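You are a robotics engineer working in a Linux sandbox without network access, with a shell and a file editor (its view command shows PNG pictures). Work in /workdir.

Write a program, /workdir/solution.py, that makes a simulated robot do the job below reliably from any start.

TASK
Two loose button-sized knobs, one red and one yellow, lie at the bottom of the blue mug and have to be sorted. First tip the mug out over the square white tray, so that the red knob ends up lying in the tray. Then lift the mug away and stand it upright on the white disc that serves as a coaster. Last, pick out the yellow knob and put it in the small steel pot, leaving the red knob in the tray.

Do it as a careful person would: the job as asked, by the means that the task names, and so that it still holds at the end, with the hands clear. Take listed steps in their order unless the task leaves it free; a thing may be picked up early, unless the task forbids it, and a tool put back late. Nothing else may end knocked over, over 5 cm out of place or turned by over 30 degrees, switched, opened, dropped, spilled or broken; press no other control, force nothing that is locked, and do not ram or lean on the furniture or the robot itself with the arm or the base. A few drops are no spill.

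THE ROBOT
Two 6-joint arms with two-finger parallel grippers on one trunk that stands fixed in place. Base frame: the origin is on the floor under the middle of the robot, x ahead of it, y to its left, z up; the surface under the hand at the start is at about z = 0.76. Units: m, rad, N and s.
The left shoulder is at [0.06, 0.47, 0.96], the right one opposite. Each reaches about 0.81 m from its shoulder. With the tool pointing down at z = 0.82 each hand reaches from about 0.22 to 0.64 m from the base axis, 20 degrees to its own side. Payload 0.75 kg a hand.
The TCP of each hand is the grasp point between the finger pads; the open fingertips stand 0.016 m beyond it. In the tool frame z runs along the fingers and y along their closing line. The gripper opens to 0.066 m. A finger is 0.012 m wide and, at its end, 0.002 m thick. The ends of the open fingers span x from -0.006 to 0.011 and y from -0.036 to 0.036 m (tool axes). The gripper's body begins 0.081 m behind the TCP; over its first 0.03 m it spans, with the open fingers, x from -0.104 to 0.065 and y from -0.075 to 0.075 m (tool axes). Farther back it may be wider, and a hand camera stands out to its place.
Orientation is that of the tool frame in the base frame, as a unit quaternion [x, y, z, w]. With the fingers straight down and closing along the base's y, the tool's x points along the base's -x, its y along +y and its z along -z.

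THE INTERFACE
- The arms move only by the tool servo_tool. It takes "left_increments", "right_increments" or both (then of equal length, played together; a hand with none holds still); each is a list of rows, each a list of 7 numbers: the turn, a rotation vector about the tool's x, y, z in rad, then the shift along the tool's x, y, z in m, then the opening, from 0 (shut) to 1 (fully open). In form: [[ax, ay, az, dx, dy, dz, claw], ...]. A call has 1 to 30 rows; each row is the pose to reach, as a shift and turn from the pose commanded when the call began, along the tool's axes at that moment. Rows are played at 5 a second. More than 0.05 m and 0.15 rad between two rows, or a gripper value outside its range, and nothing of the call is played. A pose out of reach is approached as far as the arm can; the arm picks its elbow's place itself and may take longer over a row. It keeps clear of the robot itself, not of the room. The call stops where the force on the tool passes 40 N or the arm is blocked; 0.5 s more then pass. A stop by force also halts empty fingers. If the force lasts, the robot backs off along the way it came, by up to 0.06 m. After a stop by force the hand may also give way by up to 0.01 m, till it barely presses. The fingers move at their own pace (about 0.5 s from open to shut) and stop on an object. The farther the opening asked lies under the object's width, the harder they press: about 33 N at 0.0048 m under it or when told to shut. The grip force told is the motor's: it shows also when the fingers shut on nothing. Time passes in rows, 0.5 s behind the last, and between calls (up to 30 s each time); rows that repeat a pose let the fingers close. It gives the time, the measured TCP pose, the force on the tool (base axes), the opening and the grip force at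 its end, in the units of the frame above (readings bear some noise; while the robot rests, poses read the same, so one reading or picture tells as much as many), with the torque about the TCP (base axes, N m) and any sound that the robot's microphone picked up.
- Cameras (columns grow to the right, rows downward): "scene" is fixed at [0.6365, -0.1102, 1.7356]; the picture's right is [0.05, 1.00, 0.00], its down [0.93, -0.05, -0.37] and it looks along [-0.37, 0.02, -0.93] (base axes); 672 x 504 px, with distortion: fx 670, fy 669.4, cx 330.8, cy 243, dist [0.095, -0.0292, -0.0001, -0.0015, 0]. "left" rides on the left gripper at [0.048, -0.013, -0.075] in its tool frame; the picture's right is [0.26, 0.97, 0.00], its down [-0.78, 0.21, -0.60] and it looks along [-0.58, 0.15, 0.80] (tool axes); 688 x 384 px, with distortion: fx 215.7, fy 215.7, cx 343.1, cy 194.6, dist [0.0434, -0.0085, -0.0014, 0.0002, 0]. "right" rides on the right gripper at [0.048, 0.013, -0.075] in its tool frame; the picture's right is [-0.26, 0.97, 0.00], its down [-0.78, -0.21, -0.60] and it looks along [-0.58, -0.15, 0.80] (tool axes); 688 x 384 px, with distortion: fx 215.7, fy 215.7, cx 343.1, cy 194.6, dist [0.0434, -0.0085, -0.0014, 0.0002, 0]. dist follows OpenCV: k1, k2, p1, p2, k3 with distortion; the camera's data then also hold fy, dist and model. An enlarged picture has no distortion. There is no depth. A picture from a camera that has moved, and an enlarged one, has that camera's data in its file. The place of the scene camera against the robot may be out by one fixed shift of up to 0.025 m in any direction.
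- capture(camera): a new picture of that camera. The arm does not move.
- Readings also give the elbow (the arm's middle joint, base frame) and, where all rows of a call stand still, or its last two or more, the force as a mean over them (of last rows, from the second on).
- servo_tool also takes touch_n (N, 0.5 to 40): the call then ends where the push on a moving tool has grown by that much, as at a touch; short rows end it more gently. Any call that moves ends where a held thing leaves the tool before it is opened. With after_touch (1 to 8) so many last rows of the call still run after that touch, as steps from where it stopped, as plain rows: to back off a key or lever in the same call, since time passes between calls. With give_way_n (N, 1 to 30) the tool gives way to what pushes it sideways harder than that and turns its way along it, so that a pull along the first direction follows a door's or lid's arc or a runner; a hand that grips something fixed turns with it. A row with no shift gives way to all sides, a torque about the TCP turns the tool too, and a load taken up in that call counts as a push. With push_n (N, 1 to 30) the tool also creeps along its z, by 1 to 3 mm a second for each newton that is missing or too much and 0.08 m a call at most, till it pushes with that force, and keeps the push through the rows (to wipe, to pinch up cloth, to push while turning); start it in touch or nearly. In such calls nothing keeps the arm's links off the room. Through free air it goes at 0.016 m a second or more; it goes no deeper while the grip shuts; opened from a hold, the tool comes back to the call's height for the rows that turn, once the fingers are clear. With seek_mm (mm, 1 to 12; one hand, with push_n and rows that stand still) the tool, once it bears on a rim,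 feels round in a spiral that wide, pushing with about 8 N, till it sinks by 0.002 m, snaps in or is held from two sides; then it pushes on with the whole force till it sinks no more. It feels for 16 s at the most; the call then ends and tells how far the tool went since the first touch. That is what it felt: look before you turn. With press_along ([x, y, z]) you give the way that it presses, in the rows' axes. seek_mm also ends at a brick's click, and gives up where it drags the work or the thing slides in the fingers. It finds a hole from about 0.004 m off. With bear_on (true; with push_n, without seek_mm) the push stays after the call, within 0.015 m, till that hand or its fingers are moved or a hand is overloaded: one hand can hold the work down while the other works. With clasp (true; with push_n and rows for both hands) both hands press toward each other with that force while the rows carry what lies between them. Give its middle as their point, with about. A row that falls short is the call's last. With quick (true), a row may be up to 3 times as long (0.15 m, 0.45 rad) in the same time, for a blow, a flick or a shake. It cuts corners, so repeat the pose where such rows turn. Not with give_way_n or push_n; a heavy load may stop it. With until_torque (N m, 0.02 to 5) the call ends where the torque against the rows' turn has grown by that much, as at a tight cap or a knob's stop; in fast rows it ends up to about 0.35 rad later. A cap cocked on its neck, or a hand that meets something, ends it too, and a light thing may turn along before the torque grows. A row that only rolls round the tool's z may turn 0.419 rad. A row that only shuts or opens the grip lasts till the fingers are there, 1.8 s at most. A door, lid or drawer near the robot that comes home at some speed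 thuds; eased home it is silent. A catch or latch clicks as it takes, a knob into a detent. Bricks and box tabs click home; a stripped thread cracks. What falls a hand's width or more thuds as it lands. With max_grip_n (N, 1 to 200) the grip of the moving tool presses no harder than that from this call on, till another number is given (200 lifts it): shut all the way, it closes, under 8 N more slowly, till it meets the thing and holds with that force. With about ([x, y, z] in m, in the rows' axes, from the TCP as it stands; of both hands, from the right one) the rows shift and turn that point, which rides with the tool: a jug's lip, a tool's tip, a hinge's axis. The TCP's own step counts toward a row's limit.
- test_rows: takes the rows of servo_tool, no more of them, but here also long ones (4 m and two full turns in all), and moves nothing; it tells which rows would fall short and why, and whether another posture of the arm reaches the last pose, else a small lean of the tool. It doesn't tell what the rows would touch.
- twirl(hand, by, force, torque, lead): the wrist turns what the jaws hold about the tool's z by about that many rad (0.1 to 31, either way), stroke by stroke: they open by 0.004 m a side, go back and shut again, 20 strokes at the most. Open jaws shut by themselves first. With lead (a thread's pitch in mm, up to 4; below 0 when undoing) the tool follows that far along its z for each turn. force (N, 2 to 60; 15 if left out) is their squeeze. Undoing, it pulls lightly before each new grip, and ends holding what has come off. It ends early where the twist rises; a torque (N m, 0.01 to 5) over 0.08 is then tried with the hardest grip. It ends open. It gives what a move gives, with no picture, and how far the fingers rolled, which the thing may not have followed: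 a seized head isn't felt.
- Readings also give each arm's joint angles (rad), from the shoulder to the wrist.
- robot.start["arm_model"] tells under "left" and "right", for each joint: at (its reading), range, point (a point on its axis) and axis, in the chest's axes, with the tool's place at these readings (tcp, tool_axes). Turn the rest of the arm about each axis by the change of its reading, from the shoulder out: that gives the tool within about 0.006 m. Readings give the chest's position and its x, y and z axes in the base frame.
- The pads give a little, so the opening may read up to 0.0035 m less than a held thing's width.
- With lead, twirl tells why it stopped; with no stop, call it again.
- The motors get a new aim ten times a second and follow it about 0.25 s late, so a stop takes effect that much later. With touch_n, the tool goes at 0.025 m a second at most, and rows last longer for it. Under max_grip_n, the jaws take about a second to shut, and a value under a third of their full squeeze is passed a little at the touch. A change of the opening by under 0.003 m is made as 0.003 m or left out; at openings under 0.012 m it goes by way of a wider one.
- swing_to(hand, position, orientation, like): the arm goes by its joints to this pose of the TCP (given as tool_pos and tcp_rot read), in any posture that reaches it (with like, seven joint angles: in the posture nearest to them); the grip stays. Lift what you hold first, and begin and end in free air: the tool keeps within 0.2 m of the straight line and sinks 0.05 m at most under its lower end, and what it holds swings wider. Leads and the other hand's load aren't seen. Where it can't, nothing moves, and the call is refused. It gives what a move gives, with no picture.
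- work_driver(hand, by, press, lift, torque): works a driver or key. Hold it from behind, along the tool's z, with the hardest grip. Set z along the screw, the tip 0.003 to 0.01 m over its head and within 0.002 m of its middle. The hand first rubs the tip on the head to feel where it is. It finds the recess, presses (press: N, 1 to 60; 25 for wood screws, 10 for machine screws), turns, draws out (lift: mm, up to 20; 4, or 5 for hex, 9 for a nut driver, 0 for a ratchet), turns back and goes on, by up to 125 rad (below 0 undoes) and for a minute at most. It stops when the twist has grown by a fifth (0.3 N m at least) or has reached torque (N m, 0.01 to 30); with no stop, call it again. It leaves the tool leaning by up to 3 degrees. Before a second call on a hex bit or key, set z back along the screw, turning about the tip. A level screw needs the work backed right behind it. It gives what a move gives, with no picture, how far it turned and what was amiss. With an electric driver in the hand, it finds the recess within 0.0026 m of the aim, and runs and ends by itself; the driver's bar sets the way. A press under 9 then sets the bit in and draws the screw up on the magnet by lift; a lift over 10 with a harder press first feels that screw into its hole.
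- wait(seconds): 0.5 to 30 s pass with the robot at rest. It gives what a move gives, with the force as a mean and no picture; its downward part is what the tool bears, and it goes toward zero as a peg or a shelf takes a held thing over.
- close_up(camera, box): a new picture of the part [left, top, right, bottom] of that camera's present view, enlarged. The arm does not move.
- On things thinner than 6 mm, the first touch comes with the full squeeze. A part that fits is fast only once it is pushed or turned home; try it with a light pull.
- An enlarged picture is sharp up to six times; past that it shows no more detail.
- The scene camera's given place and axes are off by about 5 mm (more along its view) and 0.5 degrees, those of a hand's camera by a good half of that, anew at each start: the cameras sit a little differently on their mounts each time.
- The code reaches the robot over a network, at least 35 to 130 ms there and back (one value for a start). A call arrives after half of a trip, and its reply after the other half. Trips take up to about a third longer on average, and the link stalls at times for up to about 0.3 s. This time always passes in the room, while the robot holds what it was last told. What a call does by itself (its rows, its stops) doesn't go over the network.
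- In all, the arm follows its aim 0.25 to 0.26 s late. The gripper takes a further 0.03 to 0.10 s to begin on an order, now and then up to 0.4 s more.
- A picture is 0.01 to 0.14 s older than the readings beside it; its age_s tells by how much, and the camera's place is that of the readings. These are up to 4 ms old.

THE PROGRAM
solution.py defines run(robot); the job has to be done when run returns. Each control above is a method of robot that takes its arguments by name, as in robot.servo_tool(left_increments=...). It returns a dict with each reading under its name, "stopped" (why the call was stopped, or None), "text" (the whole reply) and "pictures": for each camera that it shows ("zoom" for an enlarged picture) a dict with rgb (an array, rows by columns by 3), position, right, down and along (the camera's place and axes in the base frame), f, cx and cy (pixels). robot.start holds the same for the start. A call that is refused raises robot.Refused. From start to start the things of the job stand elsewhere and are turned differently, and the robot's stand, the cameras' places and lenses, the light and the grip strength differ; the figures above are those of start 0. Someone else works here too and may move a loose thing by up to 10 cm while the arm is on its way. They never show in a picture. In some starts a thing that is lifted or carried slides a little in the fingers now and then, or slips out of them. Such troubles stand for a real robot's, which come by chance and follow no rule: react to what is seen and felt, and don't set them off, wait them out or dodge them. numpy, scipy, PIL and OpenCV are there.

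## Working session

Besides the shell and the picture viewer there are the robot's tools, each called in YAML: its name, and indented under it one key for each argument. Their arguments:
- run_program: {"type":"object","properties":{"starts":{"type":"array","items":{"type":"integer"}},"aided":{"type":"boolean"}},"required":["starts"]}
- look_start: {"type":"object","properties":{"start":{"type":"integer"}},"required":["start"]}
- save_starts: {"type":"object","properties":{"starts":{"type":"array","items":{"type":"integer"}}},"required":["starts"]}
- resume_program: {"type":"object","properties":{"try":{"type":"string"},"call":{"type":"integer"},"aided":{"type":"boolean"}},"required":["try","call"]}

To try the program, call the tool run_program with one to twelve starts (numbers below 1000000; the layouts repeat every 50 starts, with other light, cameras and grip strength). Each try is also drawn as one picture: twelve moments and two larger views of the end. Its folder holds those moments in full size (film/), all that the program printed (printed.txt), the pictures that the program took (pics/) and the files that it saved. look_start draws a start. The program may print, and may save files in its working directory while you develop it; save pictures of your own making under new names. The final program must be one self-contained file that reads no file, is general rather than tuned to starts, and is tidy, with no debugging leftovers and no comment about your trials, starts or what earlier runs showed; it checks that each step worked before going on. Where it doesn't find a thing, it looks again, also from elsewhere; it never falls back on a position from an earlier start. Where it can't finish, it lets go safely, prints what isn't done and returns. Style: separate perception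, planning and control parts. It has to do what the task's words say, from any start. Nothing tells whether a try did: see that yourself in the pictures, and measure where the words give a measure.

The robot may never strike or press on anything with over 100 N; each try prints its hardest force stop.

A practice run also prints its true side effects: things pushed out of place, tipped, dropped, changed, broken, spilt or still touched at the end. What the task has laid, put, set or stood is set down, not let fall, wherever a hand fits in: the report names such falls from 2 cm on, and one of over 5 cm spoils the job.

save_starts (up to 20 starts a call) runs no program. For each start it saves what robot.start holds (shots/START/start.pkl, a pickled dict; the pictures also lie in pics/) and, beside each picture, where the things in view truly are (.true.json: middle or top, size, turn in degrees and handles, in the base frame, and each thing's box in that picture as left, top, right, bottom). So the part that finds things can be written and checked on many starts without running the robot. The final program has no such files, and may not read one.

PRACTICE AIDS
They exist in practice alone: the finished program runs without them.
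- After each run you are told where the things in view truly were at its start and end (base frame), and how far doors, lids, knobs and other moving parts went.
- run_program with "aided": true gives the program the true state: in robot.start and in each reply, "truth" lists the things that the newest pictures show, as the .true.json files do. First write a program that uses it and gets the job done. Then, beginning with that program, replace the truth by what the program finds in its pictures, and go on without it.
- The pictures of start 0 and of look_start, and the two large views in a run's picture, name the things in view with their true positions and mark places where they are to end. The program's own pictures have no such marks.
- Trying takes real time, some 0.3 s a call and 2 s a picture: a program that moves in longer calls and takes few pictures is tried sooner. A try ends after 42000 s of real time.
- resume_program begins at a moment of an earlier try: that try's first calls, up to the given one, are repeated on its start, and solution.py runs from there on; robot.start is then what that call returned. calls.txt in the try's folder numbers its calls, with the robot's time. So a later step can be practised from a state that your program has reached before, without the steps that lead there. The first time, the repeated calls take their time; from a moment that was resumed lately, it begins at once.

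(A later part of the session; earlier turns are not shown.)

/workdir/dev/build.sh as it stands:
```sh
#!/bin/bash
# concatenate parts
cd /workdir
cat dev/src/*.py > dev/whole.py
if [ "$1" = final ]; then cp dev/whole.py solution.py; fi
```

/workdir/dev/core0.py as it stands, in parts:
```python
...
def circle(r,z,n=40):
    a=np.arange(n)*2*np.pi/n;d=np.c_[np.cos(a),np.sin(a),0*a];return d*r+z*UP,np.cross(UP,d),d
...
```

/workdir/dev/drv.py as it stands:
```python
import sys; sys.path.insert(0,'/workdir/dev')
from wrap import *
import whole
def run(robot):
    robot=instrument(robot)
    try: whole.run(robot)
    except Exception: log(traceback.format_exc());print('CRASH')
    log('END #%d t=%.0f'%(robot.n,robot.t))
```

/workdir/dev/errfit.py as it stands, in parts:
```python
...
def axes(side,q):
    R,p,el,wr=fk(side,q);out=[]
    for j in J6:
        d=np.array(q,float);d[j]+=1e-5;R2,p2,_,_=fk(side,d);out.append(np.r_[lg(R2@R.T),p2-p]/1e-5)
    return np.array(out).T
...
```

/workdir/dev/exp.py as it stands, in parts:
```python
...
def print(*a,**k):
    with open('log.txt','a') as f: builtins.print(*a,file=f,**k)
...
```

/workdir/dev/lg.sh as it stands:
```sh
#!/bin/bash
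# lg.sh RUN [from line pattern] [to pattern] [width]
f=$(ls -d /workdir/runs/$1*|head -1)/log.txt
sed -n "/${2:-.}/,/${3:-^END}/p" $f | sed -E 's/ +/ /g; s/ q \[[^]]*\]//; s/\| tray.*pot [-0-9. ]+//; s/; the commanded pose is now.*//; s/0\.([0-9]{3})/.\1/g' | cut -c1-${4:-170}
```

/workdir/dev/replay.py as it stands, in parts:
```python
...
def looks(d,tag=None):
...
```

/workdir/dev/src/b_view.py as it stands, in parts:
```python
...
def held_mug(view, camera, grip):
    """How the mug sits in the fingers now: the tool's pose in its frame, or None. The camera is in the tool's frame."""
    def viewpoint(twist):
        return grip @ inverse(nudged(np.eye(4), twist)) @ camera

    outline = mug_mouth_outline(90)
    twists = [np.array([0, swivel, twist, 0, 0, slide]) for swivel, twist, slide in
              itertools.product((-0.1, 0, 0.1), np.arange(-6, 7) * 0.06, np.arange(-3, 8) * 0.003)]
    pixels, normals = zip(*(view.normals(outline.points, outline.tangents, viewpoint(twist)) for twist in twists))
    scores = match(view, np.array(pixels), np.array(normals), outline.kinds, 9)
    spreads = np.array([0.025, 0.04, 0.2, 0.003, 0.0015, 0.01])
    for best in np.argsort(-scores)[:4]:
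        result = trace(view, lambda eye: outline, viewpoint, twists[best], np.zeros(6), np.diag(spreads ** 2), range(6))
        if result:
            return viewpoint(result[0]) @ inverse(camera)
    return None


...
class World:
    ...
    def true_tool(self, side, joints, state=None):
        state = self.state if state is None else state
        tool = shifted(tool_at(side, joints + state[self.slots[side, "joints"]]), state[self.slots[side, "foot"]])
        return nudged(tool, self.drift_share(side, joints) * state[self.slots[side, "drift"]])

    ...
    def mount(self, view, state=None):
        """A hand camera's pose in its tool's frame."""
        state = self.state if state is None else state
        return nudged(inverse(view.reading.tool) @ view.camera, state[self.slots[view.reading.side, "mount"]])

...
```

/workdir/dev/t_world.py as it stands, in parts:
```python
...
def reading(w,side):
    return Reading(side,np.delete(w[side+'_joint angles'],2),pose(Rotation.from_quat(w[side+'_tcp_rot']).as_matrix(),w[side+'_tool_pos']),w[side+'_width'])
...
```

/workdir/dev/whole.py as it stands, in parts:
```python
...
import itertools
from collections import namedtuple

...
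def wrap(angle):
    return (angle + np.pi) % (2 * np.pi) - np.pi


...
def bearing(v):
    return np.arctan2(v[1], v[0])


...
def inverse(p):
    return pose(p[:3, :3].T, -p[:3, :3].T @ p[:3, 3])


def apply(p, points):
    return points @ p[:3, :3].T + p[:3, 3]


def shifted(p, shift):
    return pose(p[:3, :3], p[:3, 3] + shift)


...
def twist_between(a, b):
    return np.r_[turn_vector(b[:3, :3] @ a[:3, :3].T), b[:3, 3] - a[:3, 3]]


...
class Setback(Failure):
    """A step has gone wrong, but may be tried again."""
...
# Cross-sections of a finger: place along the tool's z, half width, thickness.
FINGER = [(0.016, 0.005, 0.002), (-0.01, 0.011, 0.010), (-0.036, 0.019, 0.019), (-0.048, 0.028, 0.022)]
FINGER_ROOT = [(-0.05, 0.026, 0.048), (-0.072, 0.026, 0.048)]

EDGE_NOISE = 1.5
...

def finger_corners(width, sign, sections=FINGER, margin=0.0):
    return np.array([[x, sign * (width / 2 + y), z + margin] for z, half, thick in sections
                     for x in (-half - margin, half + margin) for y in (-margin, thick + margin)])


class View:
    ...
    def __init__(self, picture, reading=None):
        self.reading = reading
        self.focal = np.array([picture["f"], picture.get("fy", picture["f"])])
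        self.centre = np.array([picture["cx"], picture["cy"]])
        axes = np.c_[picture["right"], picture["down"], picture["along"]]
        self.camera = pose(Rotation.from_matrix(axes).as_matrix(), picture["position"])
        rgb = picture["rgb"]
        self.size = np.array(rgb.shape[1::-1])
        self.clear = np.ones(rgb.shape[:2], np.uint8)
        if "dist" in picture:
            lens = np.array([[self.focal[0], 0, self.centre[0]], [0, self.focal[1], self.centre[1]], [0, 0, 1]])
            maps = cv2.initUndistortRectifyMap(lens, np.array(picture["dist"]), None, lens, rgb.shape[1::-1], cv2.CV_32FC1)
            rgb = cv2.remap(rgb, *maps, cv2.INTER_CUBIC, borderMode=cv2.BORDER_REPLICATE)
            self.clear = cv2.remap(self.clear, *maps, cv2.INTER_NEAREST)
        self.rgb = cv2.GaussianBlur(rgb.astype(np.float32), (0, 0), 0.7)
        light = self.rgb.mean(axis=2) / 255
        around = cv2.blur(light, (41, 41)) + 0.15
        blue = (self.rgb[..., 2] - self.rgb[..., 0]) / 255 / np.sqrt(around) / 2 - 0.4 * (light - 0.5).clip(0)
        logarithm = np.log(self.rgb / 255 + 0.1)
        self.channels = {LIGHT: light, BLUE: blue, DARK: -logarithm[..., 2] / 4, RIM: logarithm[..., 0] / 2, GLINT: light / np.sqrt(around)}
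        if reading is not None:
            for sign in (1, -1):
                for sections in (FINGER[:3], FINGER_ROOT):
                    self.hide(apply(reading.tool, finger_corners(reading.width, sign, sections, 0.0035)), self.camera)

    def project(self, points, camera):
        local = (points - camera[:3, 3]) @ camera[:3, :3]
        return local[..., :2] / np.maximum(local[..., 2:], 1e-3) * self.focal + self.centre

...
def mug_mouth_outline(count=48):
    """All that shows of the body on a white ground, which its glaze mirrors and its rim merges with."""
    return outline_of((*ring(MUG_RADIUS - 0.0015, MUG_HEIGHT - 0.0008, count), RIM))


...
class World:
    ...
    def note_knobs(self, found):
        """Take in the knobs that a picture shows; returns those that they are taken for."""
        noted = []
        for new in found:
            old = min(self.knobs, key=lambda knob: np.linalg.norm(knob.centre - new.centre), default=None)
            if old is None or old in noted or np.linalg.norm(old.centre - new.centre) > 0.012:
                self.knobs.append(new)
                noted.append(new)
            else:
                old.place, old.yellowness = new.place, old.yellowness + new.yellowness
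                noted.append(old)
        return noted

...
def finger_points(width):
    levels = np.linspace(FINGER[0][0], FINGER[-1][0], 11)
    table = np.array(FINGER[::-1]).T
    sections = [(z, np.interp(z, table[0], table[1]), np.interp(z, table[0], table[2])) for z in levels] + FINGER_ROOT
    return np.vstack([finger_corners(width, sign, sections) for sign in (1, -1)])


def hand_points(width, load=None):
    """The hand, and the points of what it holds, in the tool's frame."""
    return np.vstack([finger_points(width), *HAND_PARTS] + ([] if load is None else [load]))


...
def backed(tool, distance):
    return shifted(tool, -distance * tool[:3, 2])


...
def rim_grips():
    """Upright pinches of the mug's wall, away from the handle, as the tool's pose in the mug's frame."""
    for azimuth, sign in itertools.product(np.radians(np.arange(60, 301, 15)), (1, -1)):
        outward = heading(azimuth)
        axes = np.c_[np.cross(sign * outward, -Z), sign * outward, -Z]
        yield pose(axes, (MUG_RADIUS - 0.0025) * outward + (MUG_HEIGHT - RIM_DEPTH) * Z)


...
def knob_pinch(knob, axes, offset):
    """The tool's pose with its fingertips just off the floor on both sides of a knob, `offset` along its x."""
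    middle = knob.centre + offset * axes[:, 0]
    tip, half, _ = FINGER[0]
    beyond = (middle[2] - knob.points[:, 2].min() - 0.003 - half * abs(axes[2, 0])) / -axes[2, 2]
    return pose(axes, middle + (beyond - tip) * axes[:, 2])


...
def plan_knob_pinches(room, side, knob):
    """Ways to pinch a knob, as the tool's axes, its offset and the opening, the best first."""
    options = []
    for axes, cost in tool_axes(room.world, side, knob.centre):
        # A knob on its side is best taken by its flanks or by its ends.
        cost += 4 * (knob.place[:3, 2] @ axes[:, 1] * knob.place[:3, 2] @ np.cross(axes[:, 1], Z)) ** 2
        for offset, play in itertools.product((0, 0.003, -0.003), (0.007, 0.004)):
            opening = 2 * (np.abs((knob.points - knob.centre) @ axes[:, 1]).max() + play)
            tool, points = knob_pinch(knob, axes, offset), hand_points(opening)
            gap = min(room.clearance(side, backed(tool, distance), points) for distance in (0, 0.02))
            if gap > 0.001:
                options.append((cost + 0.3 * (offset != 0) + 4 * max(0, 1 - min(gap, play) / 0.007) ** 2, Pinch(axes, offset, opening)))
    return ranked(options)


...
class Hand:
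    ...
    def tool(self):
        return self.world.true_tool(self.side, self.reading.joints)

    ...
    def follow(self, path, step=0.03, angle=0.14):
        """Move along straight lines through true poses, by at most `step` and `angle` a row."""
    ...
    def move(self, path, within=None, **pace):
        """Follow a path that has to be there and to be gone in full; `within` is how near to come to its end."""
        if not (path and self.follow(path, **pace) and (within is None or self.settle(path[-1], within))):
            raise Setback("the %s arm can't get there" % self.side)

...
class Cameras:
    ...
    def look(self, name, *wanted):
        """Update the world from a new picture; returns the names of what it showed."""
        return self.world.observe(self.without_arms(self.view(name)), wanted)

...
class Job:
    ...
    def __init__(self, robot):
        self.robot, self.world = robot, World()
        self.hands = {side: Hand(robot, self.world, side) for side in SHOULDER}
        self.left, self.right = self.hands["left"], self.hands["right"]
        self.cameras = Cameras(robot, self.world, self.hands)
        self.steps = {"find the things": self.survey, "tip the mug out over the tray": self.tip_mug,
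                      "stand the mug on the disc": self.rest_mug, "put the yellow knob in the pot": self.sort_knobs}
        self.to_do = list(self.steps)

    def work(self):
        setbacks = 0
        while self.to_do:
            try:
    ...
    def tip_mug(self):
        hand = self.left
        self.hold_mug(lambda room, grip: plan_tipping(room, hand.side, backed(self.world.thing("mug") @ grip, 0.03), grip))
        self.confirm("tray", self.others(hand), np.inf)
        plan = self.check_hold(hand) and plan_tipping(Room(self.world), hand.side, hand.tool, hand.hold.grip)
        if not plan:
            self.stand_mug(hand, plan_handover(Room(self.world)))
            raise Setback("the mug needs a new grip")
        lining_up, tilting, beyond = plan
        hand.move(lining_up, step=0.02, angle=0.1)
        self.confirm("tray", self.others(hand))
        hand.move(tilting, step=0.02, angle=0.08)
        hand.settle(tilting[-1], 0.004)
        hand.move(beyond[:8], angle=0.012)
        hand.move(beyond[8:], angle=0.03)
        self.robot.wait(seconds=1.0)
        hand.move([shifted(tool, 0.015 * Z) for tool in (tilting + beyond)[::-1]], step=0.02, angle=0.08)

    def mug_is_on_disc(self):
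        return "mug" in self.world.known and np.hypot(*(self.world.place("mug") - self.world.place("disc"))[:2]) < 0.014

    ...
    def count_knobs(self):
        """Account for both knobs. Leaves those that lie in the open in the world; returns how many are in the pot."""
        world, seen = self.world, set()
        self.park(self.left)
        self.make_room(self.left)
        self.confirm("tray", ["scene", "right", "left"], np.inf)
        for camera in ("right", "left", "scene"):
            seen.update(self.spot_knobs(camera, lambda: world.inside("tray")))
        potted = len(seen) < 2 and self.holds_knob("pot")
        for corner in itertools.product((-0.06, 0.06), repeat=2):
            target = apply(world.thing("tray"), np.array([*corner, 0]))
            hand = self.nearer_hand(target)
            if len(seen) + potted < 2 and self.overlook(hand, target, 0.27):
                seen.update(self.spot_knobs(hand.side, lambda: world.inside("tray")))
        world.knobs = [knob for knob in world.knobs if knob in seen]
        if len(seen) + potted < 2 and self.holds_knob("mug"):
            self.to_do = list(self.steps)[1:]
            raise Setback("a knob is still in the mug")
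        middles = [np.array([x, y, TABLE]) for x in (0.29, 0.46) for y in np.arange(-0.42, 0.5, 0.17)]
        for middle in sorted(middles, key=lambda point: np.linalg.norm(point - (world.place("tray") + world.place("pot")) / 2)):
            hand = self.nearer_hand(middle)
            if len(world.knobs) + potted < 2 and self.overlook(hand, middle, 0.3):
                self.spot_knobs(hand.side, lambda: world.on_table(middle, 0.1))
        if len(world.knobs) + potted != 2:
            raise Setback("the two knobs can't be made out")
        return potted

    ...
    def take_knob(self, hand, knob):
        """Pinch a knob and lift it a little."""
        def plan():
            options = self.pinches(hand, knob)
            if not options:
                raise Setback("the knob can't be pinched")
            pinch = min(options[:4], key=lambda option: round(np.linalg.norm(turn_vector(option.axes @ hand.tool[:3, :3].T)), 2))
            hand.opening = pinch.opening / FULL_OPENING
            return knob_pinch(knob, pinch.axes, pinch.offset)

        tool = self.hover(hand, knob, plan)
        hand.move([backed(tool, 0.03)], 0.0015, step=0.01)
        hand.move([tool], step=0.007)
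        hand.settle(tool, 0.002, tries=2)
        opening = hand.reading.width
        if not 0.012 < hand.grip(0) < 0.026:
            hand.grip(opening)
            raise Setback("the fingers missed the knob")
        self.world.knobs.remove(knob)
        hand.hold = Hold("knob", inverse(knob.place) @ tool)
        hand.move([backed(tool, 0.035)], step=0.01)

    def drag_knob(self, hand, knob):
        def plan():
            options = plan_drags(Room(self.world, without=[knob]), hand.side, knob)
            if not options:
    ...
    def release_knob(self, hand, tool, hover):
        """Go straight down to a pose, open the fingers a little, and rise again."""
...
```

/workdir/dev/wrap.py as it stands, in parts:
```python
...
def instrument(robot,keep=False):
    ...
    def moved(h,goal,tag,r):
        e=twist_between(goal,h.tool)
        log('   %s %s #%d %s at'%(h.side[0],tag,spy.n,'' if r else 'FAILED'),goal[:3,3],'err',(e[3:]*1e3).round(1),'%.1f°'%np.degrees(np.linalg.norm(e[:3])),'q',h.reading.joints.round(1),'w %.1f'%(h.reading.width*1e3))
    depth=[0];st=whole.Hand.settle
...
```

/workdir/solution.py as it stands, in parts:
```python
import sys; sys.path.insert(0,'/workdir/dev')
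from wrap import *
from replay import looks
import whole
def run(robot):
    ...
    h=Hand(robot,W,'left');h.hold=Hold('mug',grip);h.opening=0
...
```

```bash
cd /workdir && cat $(ls -d runs/019*)/log.txt
```

```text
0 True [ 0.382 -0.136  0.964] [  0.9  -2.5 -22.7] [ 1.    1.06  1.24  2.72  1.23 -1.4 ] [7.8, -13.4, -13.3] [-0.2, -0.06, -0.01] 10
2 True [ 0.384 -0.141  0.952] [  0.9  -2.  -24.1] [ 1.    1.06  1.25  2.7   1.16 -1.39] [8.8, -13.5, -14.1] [-0.14, -0.04, -0.03] 9
4 True [ 0.386 -0.146  0.938] [  0.1  -1.5 -26.1] [ 1.    1.06  1.25  2.68  1.09 -1.36] [-0.8, 0.2, -9.6] [-0.26, -0.01, 0.01] 9
6 True [ 0.387 -0.151  0.924] [  1.1  -1.9 -34.5] [ 1.    1.09  1.22  2.67  1.02 -1.35] [-7.8, 13.4, 4.7] [-0.17, -0.04, -0.03] 6
8 True [ 0.389 -0.157  0.908] [  0.8  -1.1 -33.5] [ 1.    1.1   1.2   2.64  0.95 -1.32] [-5.3, 8.2, 3.5] [0.14, -0.06, -0.03] 7
10 True [ 0.391 -0.162  0.893] [  2.   -2.1 -30.2] [ 1.    1.11  1.17  2.61  0.87 -1.28] [-5.7, 11.6, 5.7] [0.11, 0.06, -0.09] 0
12 True [ 0.391 -0.165  0.901] [  2.6   0.  -31.6] [ 1.    1.06  1.19  2.56  0.77 -1.24] [10.5, -17.2, -17.1] [-0.22, 0.03, -0.06] 3
14 True [ 0.389 -0.17   0.906] [  2.8   0.7 -30.8] [ 1.01  1.    1.2   2.45  0.59 -1.12] [10.7, -17.2, -15.8] [-0.25, 0.0, -0.09] 4
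16 True [ 0.386 -0.171  0.914] [  3.9   0.6 -28.1] [ 1.02  0.93  1.19  2.19  0.43 -0.85] [6.8, -9.3, -12.7] [-0.1, -0.02, -0.27] 10
18 True [ 0.382 -0.168  0.925] [  3.8  -0.  -28.2] [ 1.02  0.88  1.16  1.67  0.32 -0.32] [1.8, -2.3, -11.1] [-0.03, 0.11, -0.2] 11
20 True [ 0.377 -0.162  0.926] [  3.5   0.1 -26.8] [1.03 0.85 1.12 1.   0.34 0.36] [3.1, -3.9, -11.4] [0.01, 0.12, -0.07] 18
22 True [ 0.37  -0.153  0.908] [  4.6   2.2 -32.4] [1.03 0.86 1.09 0.63 0.43 0.72] [-11.0, 18.0, 1.0] [-0.22, -0.16, 0.22] 19
[[ 0.    0.01 -0.01 -0.01 -0.04  0.01]
 [ 0.    0.01 -0.01 -0.01 -0.04  0.01]
 [ 0.    0.   -0.01 -0.02 -0.04  0.02]
 [ 0.   -0.02  0.01 -0.   -0.01  0.01]
 [ 0.   -0.03  0.   -0.04 -0.09  0.04]
 [ 0.   -0.03  0.   -0.05 -0.09  0.06]
 [ 0.   -0.03 -0.   -0.07 -0.09  0.07]
 [ 0.   -0.03 -0.   -0.1  -0.09  0.1 ]
 [ 0.   -0.03 -0.01 -0.15 -0.08  0.15]
 [ 0.   -0.03 -0.01 -0.23 -0.07  0.23]
 [ 0.   -0.02 -0.02 -0.3  -0.04  0.31]
 [ 0.   -0.02 -0.02 -0.35 -0.01  0.36]
 [ 0.   -0.01 -0.02 -0.31  0.02  0.31]
 [ 0.   -0.   -0.02 -0.22  0.04  0.22]
 [ 0.    0.   -0.01 -0.16  0.05  0.16]
 [ 0.   -0.01 -0.02 -0.14  0.07  0.15]
 [ 0.   -0.01 -0.02 -0.11  0.08  0.11]
 [ 0.   -0.01 -0.03 -0.08  0.09  0.08]]
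```

```bash
cd /workdir && cp dev/drv.py solution.py
cat > dev/t_held2.py <<'EOF'
import sys; sys.path.insert(0,'/workdir/dev')
from replay import *
for d in sorted(sum([glob.glob('/workdir/runs/%s*'%a) for a in sys.argv[1:]],[])):
    nominal={}
    for r in looks(d,'held'):
        v=r['v'];W=r['W'];side=v.reading.side;tool=W.true_tool(side,v.reading.joints)
        g0=min(rim_grips(),key=lambda g:np.linalg.norm(twist_between(g,r['grip'])*[1,1,1,20,20,20]));g0=nominal.setdefault(side,g0) if np.linalg.norm((nominal.get(side,g0)-g0)[:3,3])<.02 else g0
        g=held_mug(v,W.mount(v),g0);m=[t for t in r['truth'] if t['name']=='mug'][0]
        s='%s #%d %s truth depth %.1f tilt %d yaw %d |'%(d[-10:],r['n'],side[0],(m['centre'][2]+.0475-tool[2,3])*1e3,m['tilt'],m['yaw'])
        if g is not None:
            mug=tool@inverse(g);s+=' depth %.1f tilt %.1f yaw %d'%((.095-g[2,3])*1e3,np.degrees(np.arccos(mug[2,2])),np.degrees(bearing(mug[:3,0])))
            s+=' dz %.1f'%((apply(mug,np.array([.019,0,.0475]))-m['centre'])[2]*1e3)+' xy %s'%((apply(mug,np.array([.019,0,.0475]))-m['centre'])[:2]*1e3).round(1)
        print(s)
EOF
python3 dev/t_held2.py 018; python3 - <<'EOF'
p='/workdir/dev/src/b_view.py';s=open(p).read()
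s=s.replace('''    twists = [np.array([0, swivel, twist, 0, 0, slide]) for swivel, twist, slide in
              itertools.product((-0.1, 0, 0.1), np.arange(-6, 7) * 0.06, np.arange(-3, 8) * 0.003)]''','''    twists = [np.array([0, 0, twist, 0, 0, slide]) for twist in np.arange(-8, 9) * 0.045 for slide in np.arange(-5, 11) * 0.002]''')
s=s.replace("np.array([0.025, 0.04, 0.2, 0.003, 0.0015, 0.01])","np.array([0.01, 0.012, 0.2, 0.002, 0.0015, 0.01])")
open(p,'w').write(s)
EOF
dev/build.sh; echo; python3 dev/t_held2.py 018
```

```text
018_start0 #25 r truth depth 19.1 tilt 0 yaw 23 | depth 19.1 tilt 2.0 yaw 24 dz 0.6 xy [ -4.7 -13. ]
018_start0 #29 r truth depth 17.8 tilt 1 yaw 28 | depth 18.7 tilt 1.6 yaw 29 dz 1.6 xy [  3. -14.]
018_start0 #52 l truth depth 21.8 tilt 1 yaw 30 | depth 26.5 tilt 7.2 yaw 30 dz 4.4 xy [ -3.8 -12.8]
018_start0 #62 l truth depth 4.1 tilt 89 yaw -167 | depth 23.0 tilt 90.0 yaw -169 dz 0.6 xy [-5.9 -4.8]
018_start0 #75 l truth depth 18.8 tilt 2 yaw 155 | depth 23.2 tilt 3.3 yaw 155 dz 2.9 xy [ 0.2 -8.7]
018_start0 #79 l truth depth 18.5 tilt 1 yaw 117 | depth 22.2 tilt 2.1 yaw 118 dz 2.1 xy [  0.7 -10.5]
018_start1 #25 r truth depth 14.5 tilt 2 yaw 92 | depth 16.7 tilt 0.6 yaw 95 dz 2.4 xy [ 0.8 -4.9]
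018_start1 #29 r truth depth 10.7 tilt 3 yaw 127 |
018_start1 #51 l truth depth 19.9 tilt 1 yaw 127 | depth 20.3 tilt 2.3 yaw 128 dz -0.7 xy [ 1.8 -8.6]
018_start1 #62 l truth depth 20.7 tilt 2 yaw 48 | depth 22.3 tilt 3.1 yaw 47 dz 2.9 xy [ 2.3 -3.1]
018_start1 #67 l truth depth 21.3 tilt 1 yaw -165 | depth 22.3 tilt 4.4 yaw -161 dz 1.0 xy [ 7.3 -5.7]
018_start6 #25 r truth depth 18.9 tilt 1 yaw 55 | depth 19.2 tilt 2.7 yaw 52 dz -1.6 xy [ 3.6 -2.9]
018_start6 #28 r truth depth 19.3 tilt 2 yaw 47 | depth 23.2 tilt 6.1 yaw 46 dz 7.5 xy [0.2 3.7]
018_start6 #50 l truth depth 24.3 tilt 1 yaw 41 | depth 26.3 tilt 3.1 yaw 40 dz 2.7 xy [ 2.8 -2.7]
018_start6 #62 l truth depth 22.5 tilt 2 yaw -132 | depth 25.1 tilt 1.3 yaw -131 dz 1.7 xy [ 2.5 -2.3]
018_start6 #66 l truth depth 23.9 tilt 3 yaw -165 | depth 25.2 tilt 1.5 yaw -164 dz 0.8 xy [ 2.1 -2. ]

018_start0 #25 r truth depth 19.1 tilt 0 yaw 23 | depth 19.9 tilt 0.8 yaw 24 dz 0.9 xy [ -5.2 -12.4]
018_start0 #29 r truth depth 17.8 tilt 1 yaw 28 | depth 19.8 tilt 0.2 yaw 29 dz 2.1 xy [  1.9 -13.1]
018_start0 #52 l truth depth 21.8 tilt 1 yaw 30 | depth 22.4 tilt 0.6 yaw 33 dz 1.0 xy [-1.8 -7. ]
018_start0 #62 l truth depth 4.1 tilt 89 yaw -167 | depth 23.6 tilt 90.0 yaw -167 dz -0.3 xy [-4.1 -4.6]
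018_start0 #75 l truth depth 18.8 tilt 2 yaw 155 | depth 22.9 tilt 2.3 yaw 156 dz 2.3 xy [-1.2 -9.8]
018_start0 #79 l truth depth 18.5 tilt 1 yaw 117 | depth 22.4 tilt 2.5 yaw 119 dz 2.2 xy [ -0.1 -10.7]
018_start1 #25 r truth depth 14.5 tilt 2 yaw 92 | depth 17.1 tilt 0.1 yaw 94 dz 2.6 xy [ 1.3 -5. ]
018_start1 #29 r truth depth 10.7 tilt 3 yaw 127 |
018_start1 #51 l truth depth 19.9 tilt 1 yaw 127 | depth 19.1 tilt 0.9 yaw 128 dz -1.1 xy [ 0.8 -8.1]
018_start1 #62 l truth depth 20.7 tilt 2 yaw 48 | depth 22.9 tilt 1.9 yaw 48 dz 3.1 xy [ 1.5 -3.7]
018_start1 #67 l truth depth 21.3 tilt 1 yaw -165 | depth 23.3 tilt 0.8 yaw -162 dz 2.1 xy [ 3.7 -4.5]
018_start6 #25 r truth depth 18.9 tilt 1 yaw 55 | depth 18.3 tilt 1.0 yaw 53 dz -1.3 xy [ 3.8 -0.5]
018_start6 #28 r truth depth 19.3 tilt 2 yaw 47 | depth 23.2 tilt 3.5 yaw 45 dz 6.8 xy [1.4 0.2]
018_start6 #50 l truth depth 24.3 tilt 1 yaw 41 | depth 27.9 tilt 1.4 yaw 40 dz 4.0 xy [ 2.8 -1.3]
018_start6 #62 l truth depth 22.5 tilt 2 yaw -132 | depth 26.2 tilt 1.6 yaw -131 dz 3.0 xy [ 2.3 -3.8]
018_start6 #66 l truth depth 23.9 tilt 3 yaw -165 | depth 26.0 tilt 2.8 yaw -163 dz 1.9 xy [ 1.3 -2.9]
```

```bash
cd /workdir && cat > dev/t_held3.py <<'EOF'
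import sys; sys.path.insert(0,'/workdir/dev')
from replay import *
ims=[]
for a in sys.argv[1:]:
    run,n=a.split('#')
    for r in looks(glob.glob('/workdir/runs/%s*'%run)[0],'held'):
        if r['n']!=int(n): continue
        v=r['v'];W=r['W'];cam=W.mount(v);g=held_mug(v,cam,r['grip']);im=np.ascontiguousarray((255*(v.rgb/255).clip(0)**.7*(.7+.3*v.clear[...,None])).astype(np.uint8))
        for gg,c in((r['grip'],(255,0,0)),(g,(0,255,0))):
            if gg is None: continue
            for p in v.project(mug_mouth_outline(90).points,gg@cam): cv2.circle(im,tuple(int(a) for a in p*16),12,c,-1,cv2.LINE_AA,4)
        ims.append(im)
while len(ims)%2: ims.append(ims[0]*0)
cv2.imwrite('/tmp/m.png',np.vstack([np.hstack(ims[i:i+2]) for i in range(0,len(ims),2)])[...,::-1])
EOF
python3 dev/t_held3.py 018_start1#25 018_start1#29 018_start6#25 018_start6#28
```

```text
(no output)
```

View /tmp/m.png

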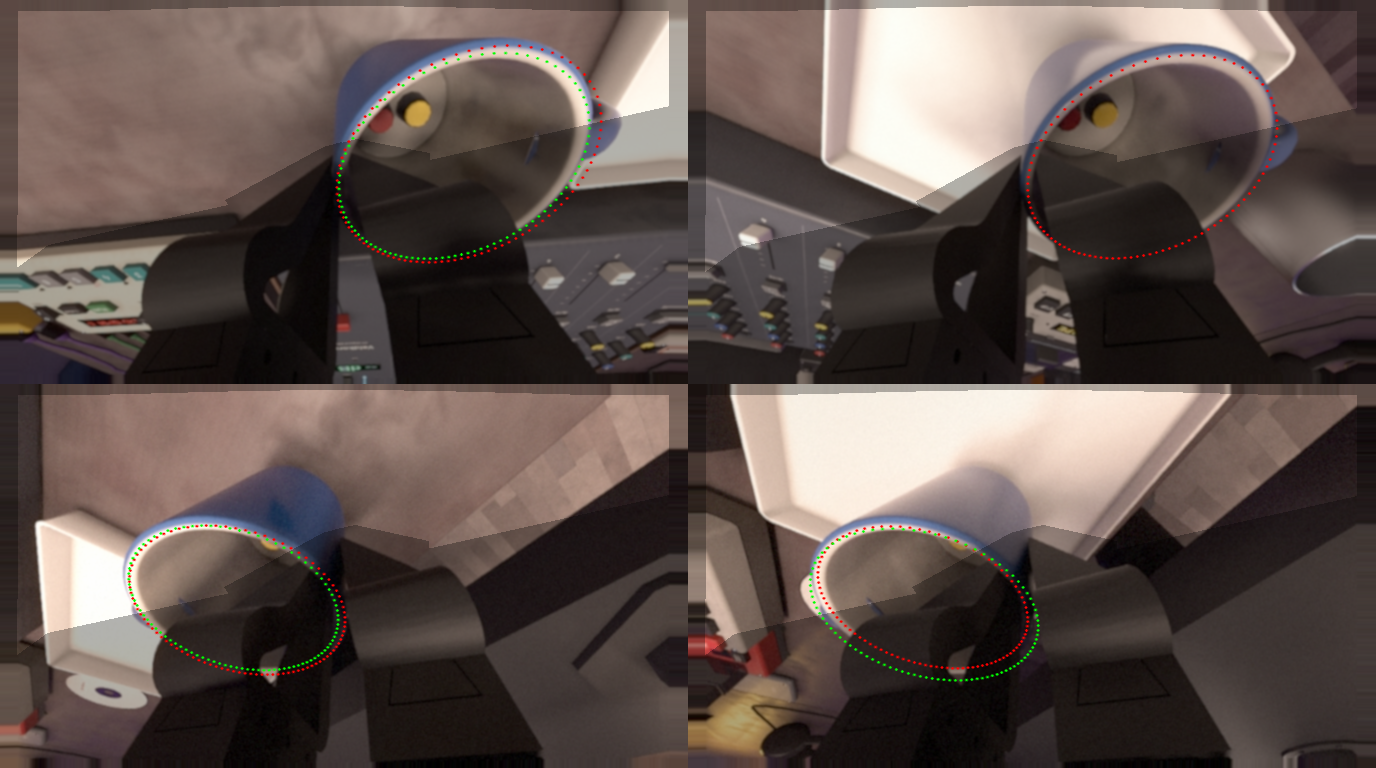

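```bash
cd /workdir && cat > /tmp/f.py <<'EOF'
import sys; sys.path.insert(0,'/workdir/dev')
from replay import *
r=[r for r in looks('runs/018_start1','held') if r['n']==25][0];v=r['v'];cam=inverse(v.reading.tool)@v.camera;print(v.reading.width)
for px in [(350,213),(470,183),(500,195),(520,235),(528,270),(565,375),(310,225),(185,232),(150,260),(143,295),(105,380),(440,187),(345,165)]:
    ray=cam[:3,:3]@np.r_[(np.array(px)-v.centre)/v.focal,1]
    print(px,*[(cam[:3,3]+ray*(x-cam[0,3])/ray[0]).round(4) for x in(.016,.020,.024,.028)])
EOF
python3 /tmp/f.py
```

```text
0.0048
(350, 213) [ 0.016   0.0056 -0.0392] [ 0.02    0.0065 -0.0438] [ 0.024   0.0073 -0.0484] [ 0.028   0.0082 -0.0531]
(470, 183) [ 0.016   0.0317 -0.0372] [ 0.02    0.0292 -0.0421] [ 0.024   0.0267 -0.047 ] [ 0.028   0.0242 -0.0518]
(500, 195) [ 0.016   0.0347 -0.0425] [ 0.02    0.0318 -0.0467] [ 0.024   0.029  -0.0509] [ 0.028   0.0261 -0.0551]
(520, 235) [ 0.016   0.0324 -0.0521] [ 0.02    0.0298 -0.0551] [ 0.024   0.0273 -0.058 ] [ 0.028   0.0247 -0.061 ]
(528, 270) [ 0.016   0.0299 -0.0578] [ 0.02    0.0277 -0.0601] [ 0.024   0.0254 -0.0623] [ 0.028   0.0232 -0.0645]
(565, 375) [ 0.016   0.0263 -0.0689] [ 0.02    0.0245 -0.0697] [ 0.024   0.0227 -0.0705] [ 0.028   0.021  -0.0713]
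(310, 225) [ 0.016  -0.0037 -0.0406] [ 0.02   -0.0016 -0.045 ] [ 0.024   0.0004 -0.0494] [ 0.028   0.0025 -0.0539]
(185, 232) [ 0.016  -0.0412 -0.0336] [ 0.02   -0.0344 -0.0389] [ 0.024  -0.0275 -0.0442] [ 0.028  -0.0207 -0.0496]
(150, 260) [ 0.016  -0.0457 -0.042 ] [ 0.02   -0.0382 -0.0462] [ 0.024  -0.0308 -0.0505] [ 0.028  -0.0234 -0.0547]
(143, 295) [ 0.016  -0.0388 -0.0519] [ 0.02   -0.0323 -0.0549] [ 0.024  -0.0257 -0.0579] [ 0.028  -0.0191 -0.0608]
(105, 380) [ 0.016  -0.0331 -0.0659] [ 0.02   -0.0273 -0.0671] [ 0.024  -0.0215 -0.0683] [ 0.028  -0.0156 -0.0695]
(440, 187) [ 0.016   0.0258 -0.0365] [ 0.02    0.0241 -0.0415] [ 0.024   0.0224 -0.0465] [ 0.028   0.0206 -0.0514]
(345, 165) [ 0.016   0.0046 -0.0168] [ 0.02    0.0056 -0.0243] [ 0.024   0.0066 -0.0318] [ 0.028   0.0076 -0.0393]
```

```bash
cd /workdir && python3 - <<'EOF'
def sub(p,pairs):
    s=open(p).read()
    for a,b in pairs:
        assert s.count(a)==1,(p,a,s.count(a))
        s=s.replace(a,b)
    open(p,'w').write(s)
open('/workdir/dev/ed.py','w').write('''def sub(p,*pairs):
    import glob
    p=glob.glob('/workdir/dev/src/%s*'%p)[0];s=open(p).read()
    for a,b in zip(pairs[::2],pairs[1::2]):
        assert s.count(a)==1,(p,a,s.count(a))
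        s=s.replace(a,b)
    open(p,'w').write(s)
''')
import sys;sys.path.insert(0,'dev')
from ed import sub
sub('b_','''FINGER = [(0.016, 0.005, 0.002), (-0.01, 0.011, 0.010), (-0.036, 0.019, 0.019), (-0.048, 0.028, 0.022)]
FINGER_ROOT = [(-0.05, 0.026, 0.048), (-0.072, 0.026, 0.048)]
''','''FINGER = [(0.016, 0.005, 0.002), (-0.01, 0.011, 0.010), (-0.036, 0.019, 0.019),
          (-0.047, 0.026, 0.026), (-0.072, 0.026, 0.026), (-0.081, 0.026, 0.042)]
''',
'def finger_corners(width, sign, sections=FINGER, margin=0.0):','def finger_corners(width, sign, sections, margin=0.0):',
'for sections in (FINGER[:3], FINGER_ROOT):','for sections in (FINGER[:3], FINGER[3:5]):',
'np.linalg.norm(old.centre - new.centre) > 0.012','np.linalg.norm(old.centre - new.centre) > 0.014')
sub('c_','levels = np.linspace(FINGER[0][0], FINGER[-1][0], 11)','levels = np.linspace(FINGER[0][0], FINGER[-1][0], 16)',
' for z in levels] + FINGER_ROOT',' for z in levels]',
'''        for offset, play in itertools.product((0, 0.003, -0.003), (0.007, 0.004)):
            opening = 2 * (np.abs((knob.points - knob.centre) @ axes[:, 1]).max() + play)
            tool, points = knob_pinch(knob, axes, offset), hand_points(opening)
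''','''        width = 2 * np.abs((knob.points - knob.centre) @ axes[:, 1]).max()
        for offset, play in itertools.product((0, 0.003, -0.003), (0.007, 0.004)):
            opening = width + 2 * play
            tool, points = knob_pinch(knob, axes, offset), np.vstack([hand_points(opening), finger_points(width)])
''')
sub('e_','''        self.to_do = list(self.steps)

''','''        self.to_do = list(self.steps)
        # The way back from pouring, which the next step begins with.
        self.way_back = []

''',
'''        hand.move(tilting, step=0.02, angle=0.08)''','''        hand.move(tilting, step=0.015, angle=0.055)''',
'''        hand.move([shifted(tool, 0.015 * Z) for tool in (tilting + beyond)[::-1]], step=0.02, angle=0.08)
''','''        self.way_back = [shifted(tool, 0.015 * Z) for tool in (tilting + beyond)[::-1]]
''',
'''        hand = self.left
        if not self.mug_is_on_disc():
''','''        hand, way_back, self.way_back = self.left, self.way_back, []
        if way_back:
            hand.follow(way_back, step=0.015, angle=0.055)
        if not self.mug_is_on_disc():
''',
'''        world, seen = self.world, set()
''','''        world, seen = self.world, Counter()
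''',
'''        world.knobs = [knob for knob in world.knobs if knob in seen]
''','''        world.knobs = [knob for knob, _ in seen.most_common(2)]
''',
'''        hand.move([backed(tool, 0.035)], step=0.01)
''','''        hand.move([backed(tool, 0.035)], step=0.01)
        if not any("tray" in self.cameras.look(camera) for camera in ["scene", *self.hands]):
            self.release_knob(hand, tool, 0.035)
            raise Setback("the tray came up with the knob")
''')
sub('a_','from collections import namedtuple','from collections import Counter, namedtuple')
p='dev/wrap.py';s=open(p).read()
s=s.replace("            else:\n                extra=","            else:\n                s.force={k:np.linalg.norm(r[k+'_force']) for k in('left','right')}\n                extra=")
s=s.replace("'w %.1f'%(h.reading.width*1e3))","'w %.1f F %.0f'%(h.reading.width*1e3,spy.force[h.side]))")
open(p,'w').write(s)
EOF
dev/build.sh; python3 dev/t_held2.py 018; dev/lg.sh 018_start1 '> pot_knob' | cut -c1-130
```

```text
018_start0 #25 r truth depth 19.1 tilt 0 yaw 23 | depth 19.9 tilt 0.8 yaw 24 dz 0.9 xy [ -5.2 -12.4]
018_start0 #29 r truth depth 17.8 tilt 1 yaw 28 | depth 19.8 tilt 0.2 yaw 29 dz 2.1 xy [  1.9 -13.1]
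018_start0 #52 l truth depth 21.8 tilt 1 yaw 30 | depth 22.4 tilt 0.6 yaw 33 dz 1.0 xy [-1.8 -7. ]
018_start0 #62 l truth depth 4.1 tilt 89 yaw -167 | depth 23.6 tilt 90.0 yaw -167 dz -0.3 xy [-4.1 -4.6]
018_start0 #75 l truth depth 18.8 tilt 2 yaw 155 | depth 22.9 tilt 2.3 yaw 156 dz 2.3 xy [-1.2 -9.8]
018_start0 #79 l truth depth 18.5 tilt 1 yaw 117 | depth 22.4 tilt 2.5 yaw 119 dz 2.2 xy [ -0.1 -10.7]
018_start1 #25 r truth depth 14.5 tilt 2 yaw 92 | depth 17.1 tilt 0.1 yaw 94 dz 2.6 xy [ 1.3 -5. ]
018_start1 #29 r truth depth 10.7 tilt 3 yaw 127 |
018_start1 #51 l truth depth 19.9 tilt 1 yaw 127 | depth 19.1 tilt 0.9 yaw 128 dz -1.1 xy [ 0.8 -8.1]
018_start1 #62 l truth depth 20.7 tilt 2 yaw 48 | depth 22.9 tilt 1.9 yaw 48 dz 3.1 xy [ 1.5 -3.7]
018_start1 #67 l truth depth 21.3 tilt 1 yaw -165 | depth 23.3 tilt 0.8 yaw -162 dz 2.1 xy [ 3.7 -4.5]
018_start6 #25 r truth depth 18.9 tilt 1 yaw 55 | depth 18.3 tilt 1.0 yaw 53 dz -1.3 xy [ 3.8 -0.5]
018_start6 #28 r truth depth 19.3 tilt 2 yaw 47 | depth 23.2 tilt 3.5 yaw 45 dz 6.8 xy [1.4 0.2]
018_start6 #50 l truth depth 24.3 tilt 1 yaw 41 | depth 27.9 tilt 1.4 yaw 40 dz 4.0 xy [ 2.8 -1.3]
018_start6 #62 l truth depth 22.5 tilt 2 yaw -132 | depth 26.2 tilt 1.6 yaw -131 dz 3.0 xy [ 2.3 -3.8]
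018_start6 #66 l truth depth 23.9 tilt 3 yaw -165 | depth 26.0 tilt 2.8 yaw -163 dz 1.9 xy [ 1.3 -2.9]
> pot_knob #85 t=136.3
> take_knob #85 t=136.3 left
> hover #85 t=136.3 left
 l follow #86 at [ .376 -.013 .827] err [-0.6 -0.1 3.4] 0.2° w 33.5
 l settle x2 #88 at [ .376 -.013 .827] err [-1.9 0.5 0.2] 0.3° w 33.5
 look #89 left [] -> mug 3.3 -4.4 0.6° | mug .408 .163 .809 t0 y-169 | knob .288 -.017 .773 t97 y-36 | knob .371 -.009 .773 t97 y-
 knobs #90 left -> [ .374 -.012 .772] t96 y12 | knob .288 -.017 .773 t97 y-36 | knob .371 -.009 .773 t97 y-9
 l follow #91 at [ .374 -.012 .827] err [-0.9 1.3 0.3] 0.4° w 33.5
 look #92 left [] -> mug 3.3 -4.4 0.6° | mug .408 .163 .809 t0 y-169 | knob .288 -.017 .773 t97 y-36 | knob .371 -.009 .773 t97 y-
 knobs #93 left -> [ .376 -.013 .772] t96 y6 | knob .288 -.017 .773 t97 y-36 | knob .371 -.009 .773 t97 y-9
 l follow #94 at [ .376 -.013 .827] err [-2.3 1.6 0. ] 0.2° w 33.5
 l settle x1 #95 at [ .376 -.013 .827] err [-0.6 1.1 -0.5] 0.3° w 33.5
 look #96 left [] -> mug 3.3 -4.4 0.6° | mug .408 .163 .809 t0 y-169 | knob .288 -.017 .773 t97 y-36 | knob .371 -.009 .773 t97 y-
 knobs #97 left -> [ .376 -.013 .772] t96 y12 | knob .288 -.017 .773 t97 y-36 | knob .371 -.009 .773 t97 y-9
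 l follow #98 at [ .376 -.013 .827] err [ 1.3 0.5 -0. ] 0.3° w 33.5
 look #99 left [] -> mug 3.3 -4.4 0.6° | mug .408 .163 .809 t0 y-169 | knob .288 -.017 .773 t97 y-36 | knob .371 -.009 .773 t97 y-
 knobs #100 left -> [ .377 -.013 .772] t96 y5 | knob .288 -.017 .773 t97 y-36 | knob .371 -.009 .773 t97 y-9
 l follow #101 at [ .377 -.013 .812] err [0.8 0.8 0.2] 0.1° w 33.5
 l follow #102 at [ .377 -.013 .782] err [0.1 1.8 0.5] 0.2° w 33.5
 grip .000 -> .0151
 l follow #104 at [ .377 -.013 .817] err [0.7 0.3 2.1] 0.5° w 15.1
> confirm #104 t=166.2 pot
 look #105 scene ['pot'] -> disc,handle,mug,pot,tray mug 3.2 -3.8 1.1° | mug .408 .163 .809 t0 y-169 | knob .289 -.017 .773 t97 y-
 l follow #106 at [.309 .214 .884] err [-1.4 0.2 -2.3] 0.6° w 15.0
 look #107 left ['pot'] -> pot mug 2.9 -3.8 1.1° | mug .408 .163 .809 t0 y-169 | knob .289 -.017 .773 t97 y-36 | knob .303 .218 .8
> release_knob #107 t=170.7 left
 l follow #108 at [.308 .214 .879] err [ 0.8 -0.2 0.6] 0.3° w 15.0
 l follow #109 at [.308 .214 .804] err [-0.7 1.1 0.1] 0.3° w 15.0
 grip .023 -> .0229
 l follow #111 at [.308 .214 .879] err [ 0.7 -0.8 -2.2] 0.4° w 23.0
> count_knobs #111 t=178.6
 l follow #112 at [0.23 0.32 1.17] err [ 1. -0.2 -4.1] 0.4° w 66.0
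> confirm #112 t=183.1 tray
 look #113 scene ['tray'] -> disc,handle,mug,pot,tray mug 2.9 -3.8 1.3° | mug .408 .163 .809 t0 y-169 | knob .289 -.017 .773 t97 y
 look #114 right [] -> handle,mug,pot,tray mug 2.5 -3.3 1.0° | mug .408 .163 .809 t0 y-169 | knob .289 -.017 .773 t97 y-36 | knob 
 knobs #115 right -> [ .292 -.021 .772] t96 y-218 | knob .289 -.017 .773 t97 y-36 | knob .294 .227 .773 t97 y2
 look #116 left [] -> handle,mug,pot,tray mug 3.0 -5.0 0.8° | mug .408 .163 .809 t0 y-169 | knob .289 -.017 .773 t97 y-36 | knob .
 knobs #117 left -> [ .292 -.017 .772] t96 y-15 | knob .289 -.017 .773 t97 y-36 | knob .294 .227 .773 t97 y2
 look #118 scene [] -> disc,handle,mug,pot,tray mug 2.7 -4.1 1.2° | mug .408 .163 .809 t0 y-169 | knob .289 -.017 .773 t97 y-36 | 
 knobs #119 scene -> [ .293 -.021 .772] t96 y-21 | knob .289 -.017 .773 t97 y-36 | knob .294 .227 .773 t97 y2
> holds_knob #119 t=183.1 pot
> locate #119 t=183.1 left pot
 l follow #120 at [.323 .199 1.018] err [-2.7 2. -0.8] 0.5° w 66.0
 look #121 left ['pot'] -> disc,handle,mug,pot,tray mug 3.2 -5.2 1.0° | mug .408 .163 .809 t0 y-169 | knob .289 -.017 .773 t97 y-3
 l follow #122 at [.325 .197 .918] err [-0.1 3.2 -0.9] 0.3° w 66.0
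 look #123 left [] -> handle,mug,tray mug 3.6 -5.2 1.0° | mug .408 .163 .809 t0 y-169 | knob .289 -.017 .773 t97 y-36 | knob .294 
 knobs #124 left -> [0.3 .222 .776] t96 y15 | knob .289 -.017 .773 t97 y-36 | knob .294 .227 .773 t97 y2
 l follow #125 at [0.23 0.32 1.17] err [ 1.5 -0.4 -1.1] 0.3° w 66.0
END #125 t=196
```

```bash
cd /workdir && cat > dev/sum.sh <<'EOF'
#!/bin/bash
# sum.sh RUN : setbacks, stops, last knob sightings
for d in $(ls -d /workdir/runs/$1* | sort -V); do echo "== ${d##*/} $(tail -1 $d/log.txt) maxF $(grep -oE ' F [0-9]+' $d/log.txt | cut -c4- | sort -n | tail -1) | $(grep -oE '^> (shift_knob|drag_knob|show_knob|lay_knob|right_mug)' $d/log.txt | cut -c3- | tr '\n' ' ')"
grep -E '^(PRINT|Traceback|[A-Za-z]*Error)|!!' $d/log.txt | grep -v "heard: thud'\]$" | sed -E 's/ +/ /g; s/; the commanded pose is now.*//' | cut -c1-150 | head -${2:-8}; done
EOF
chmod +x dev/sum.sh
```

```text
(no output)
```

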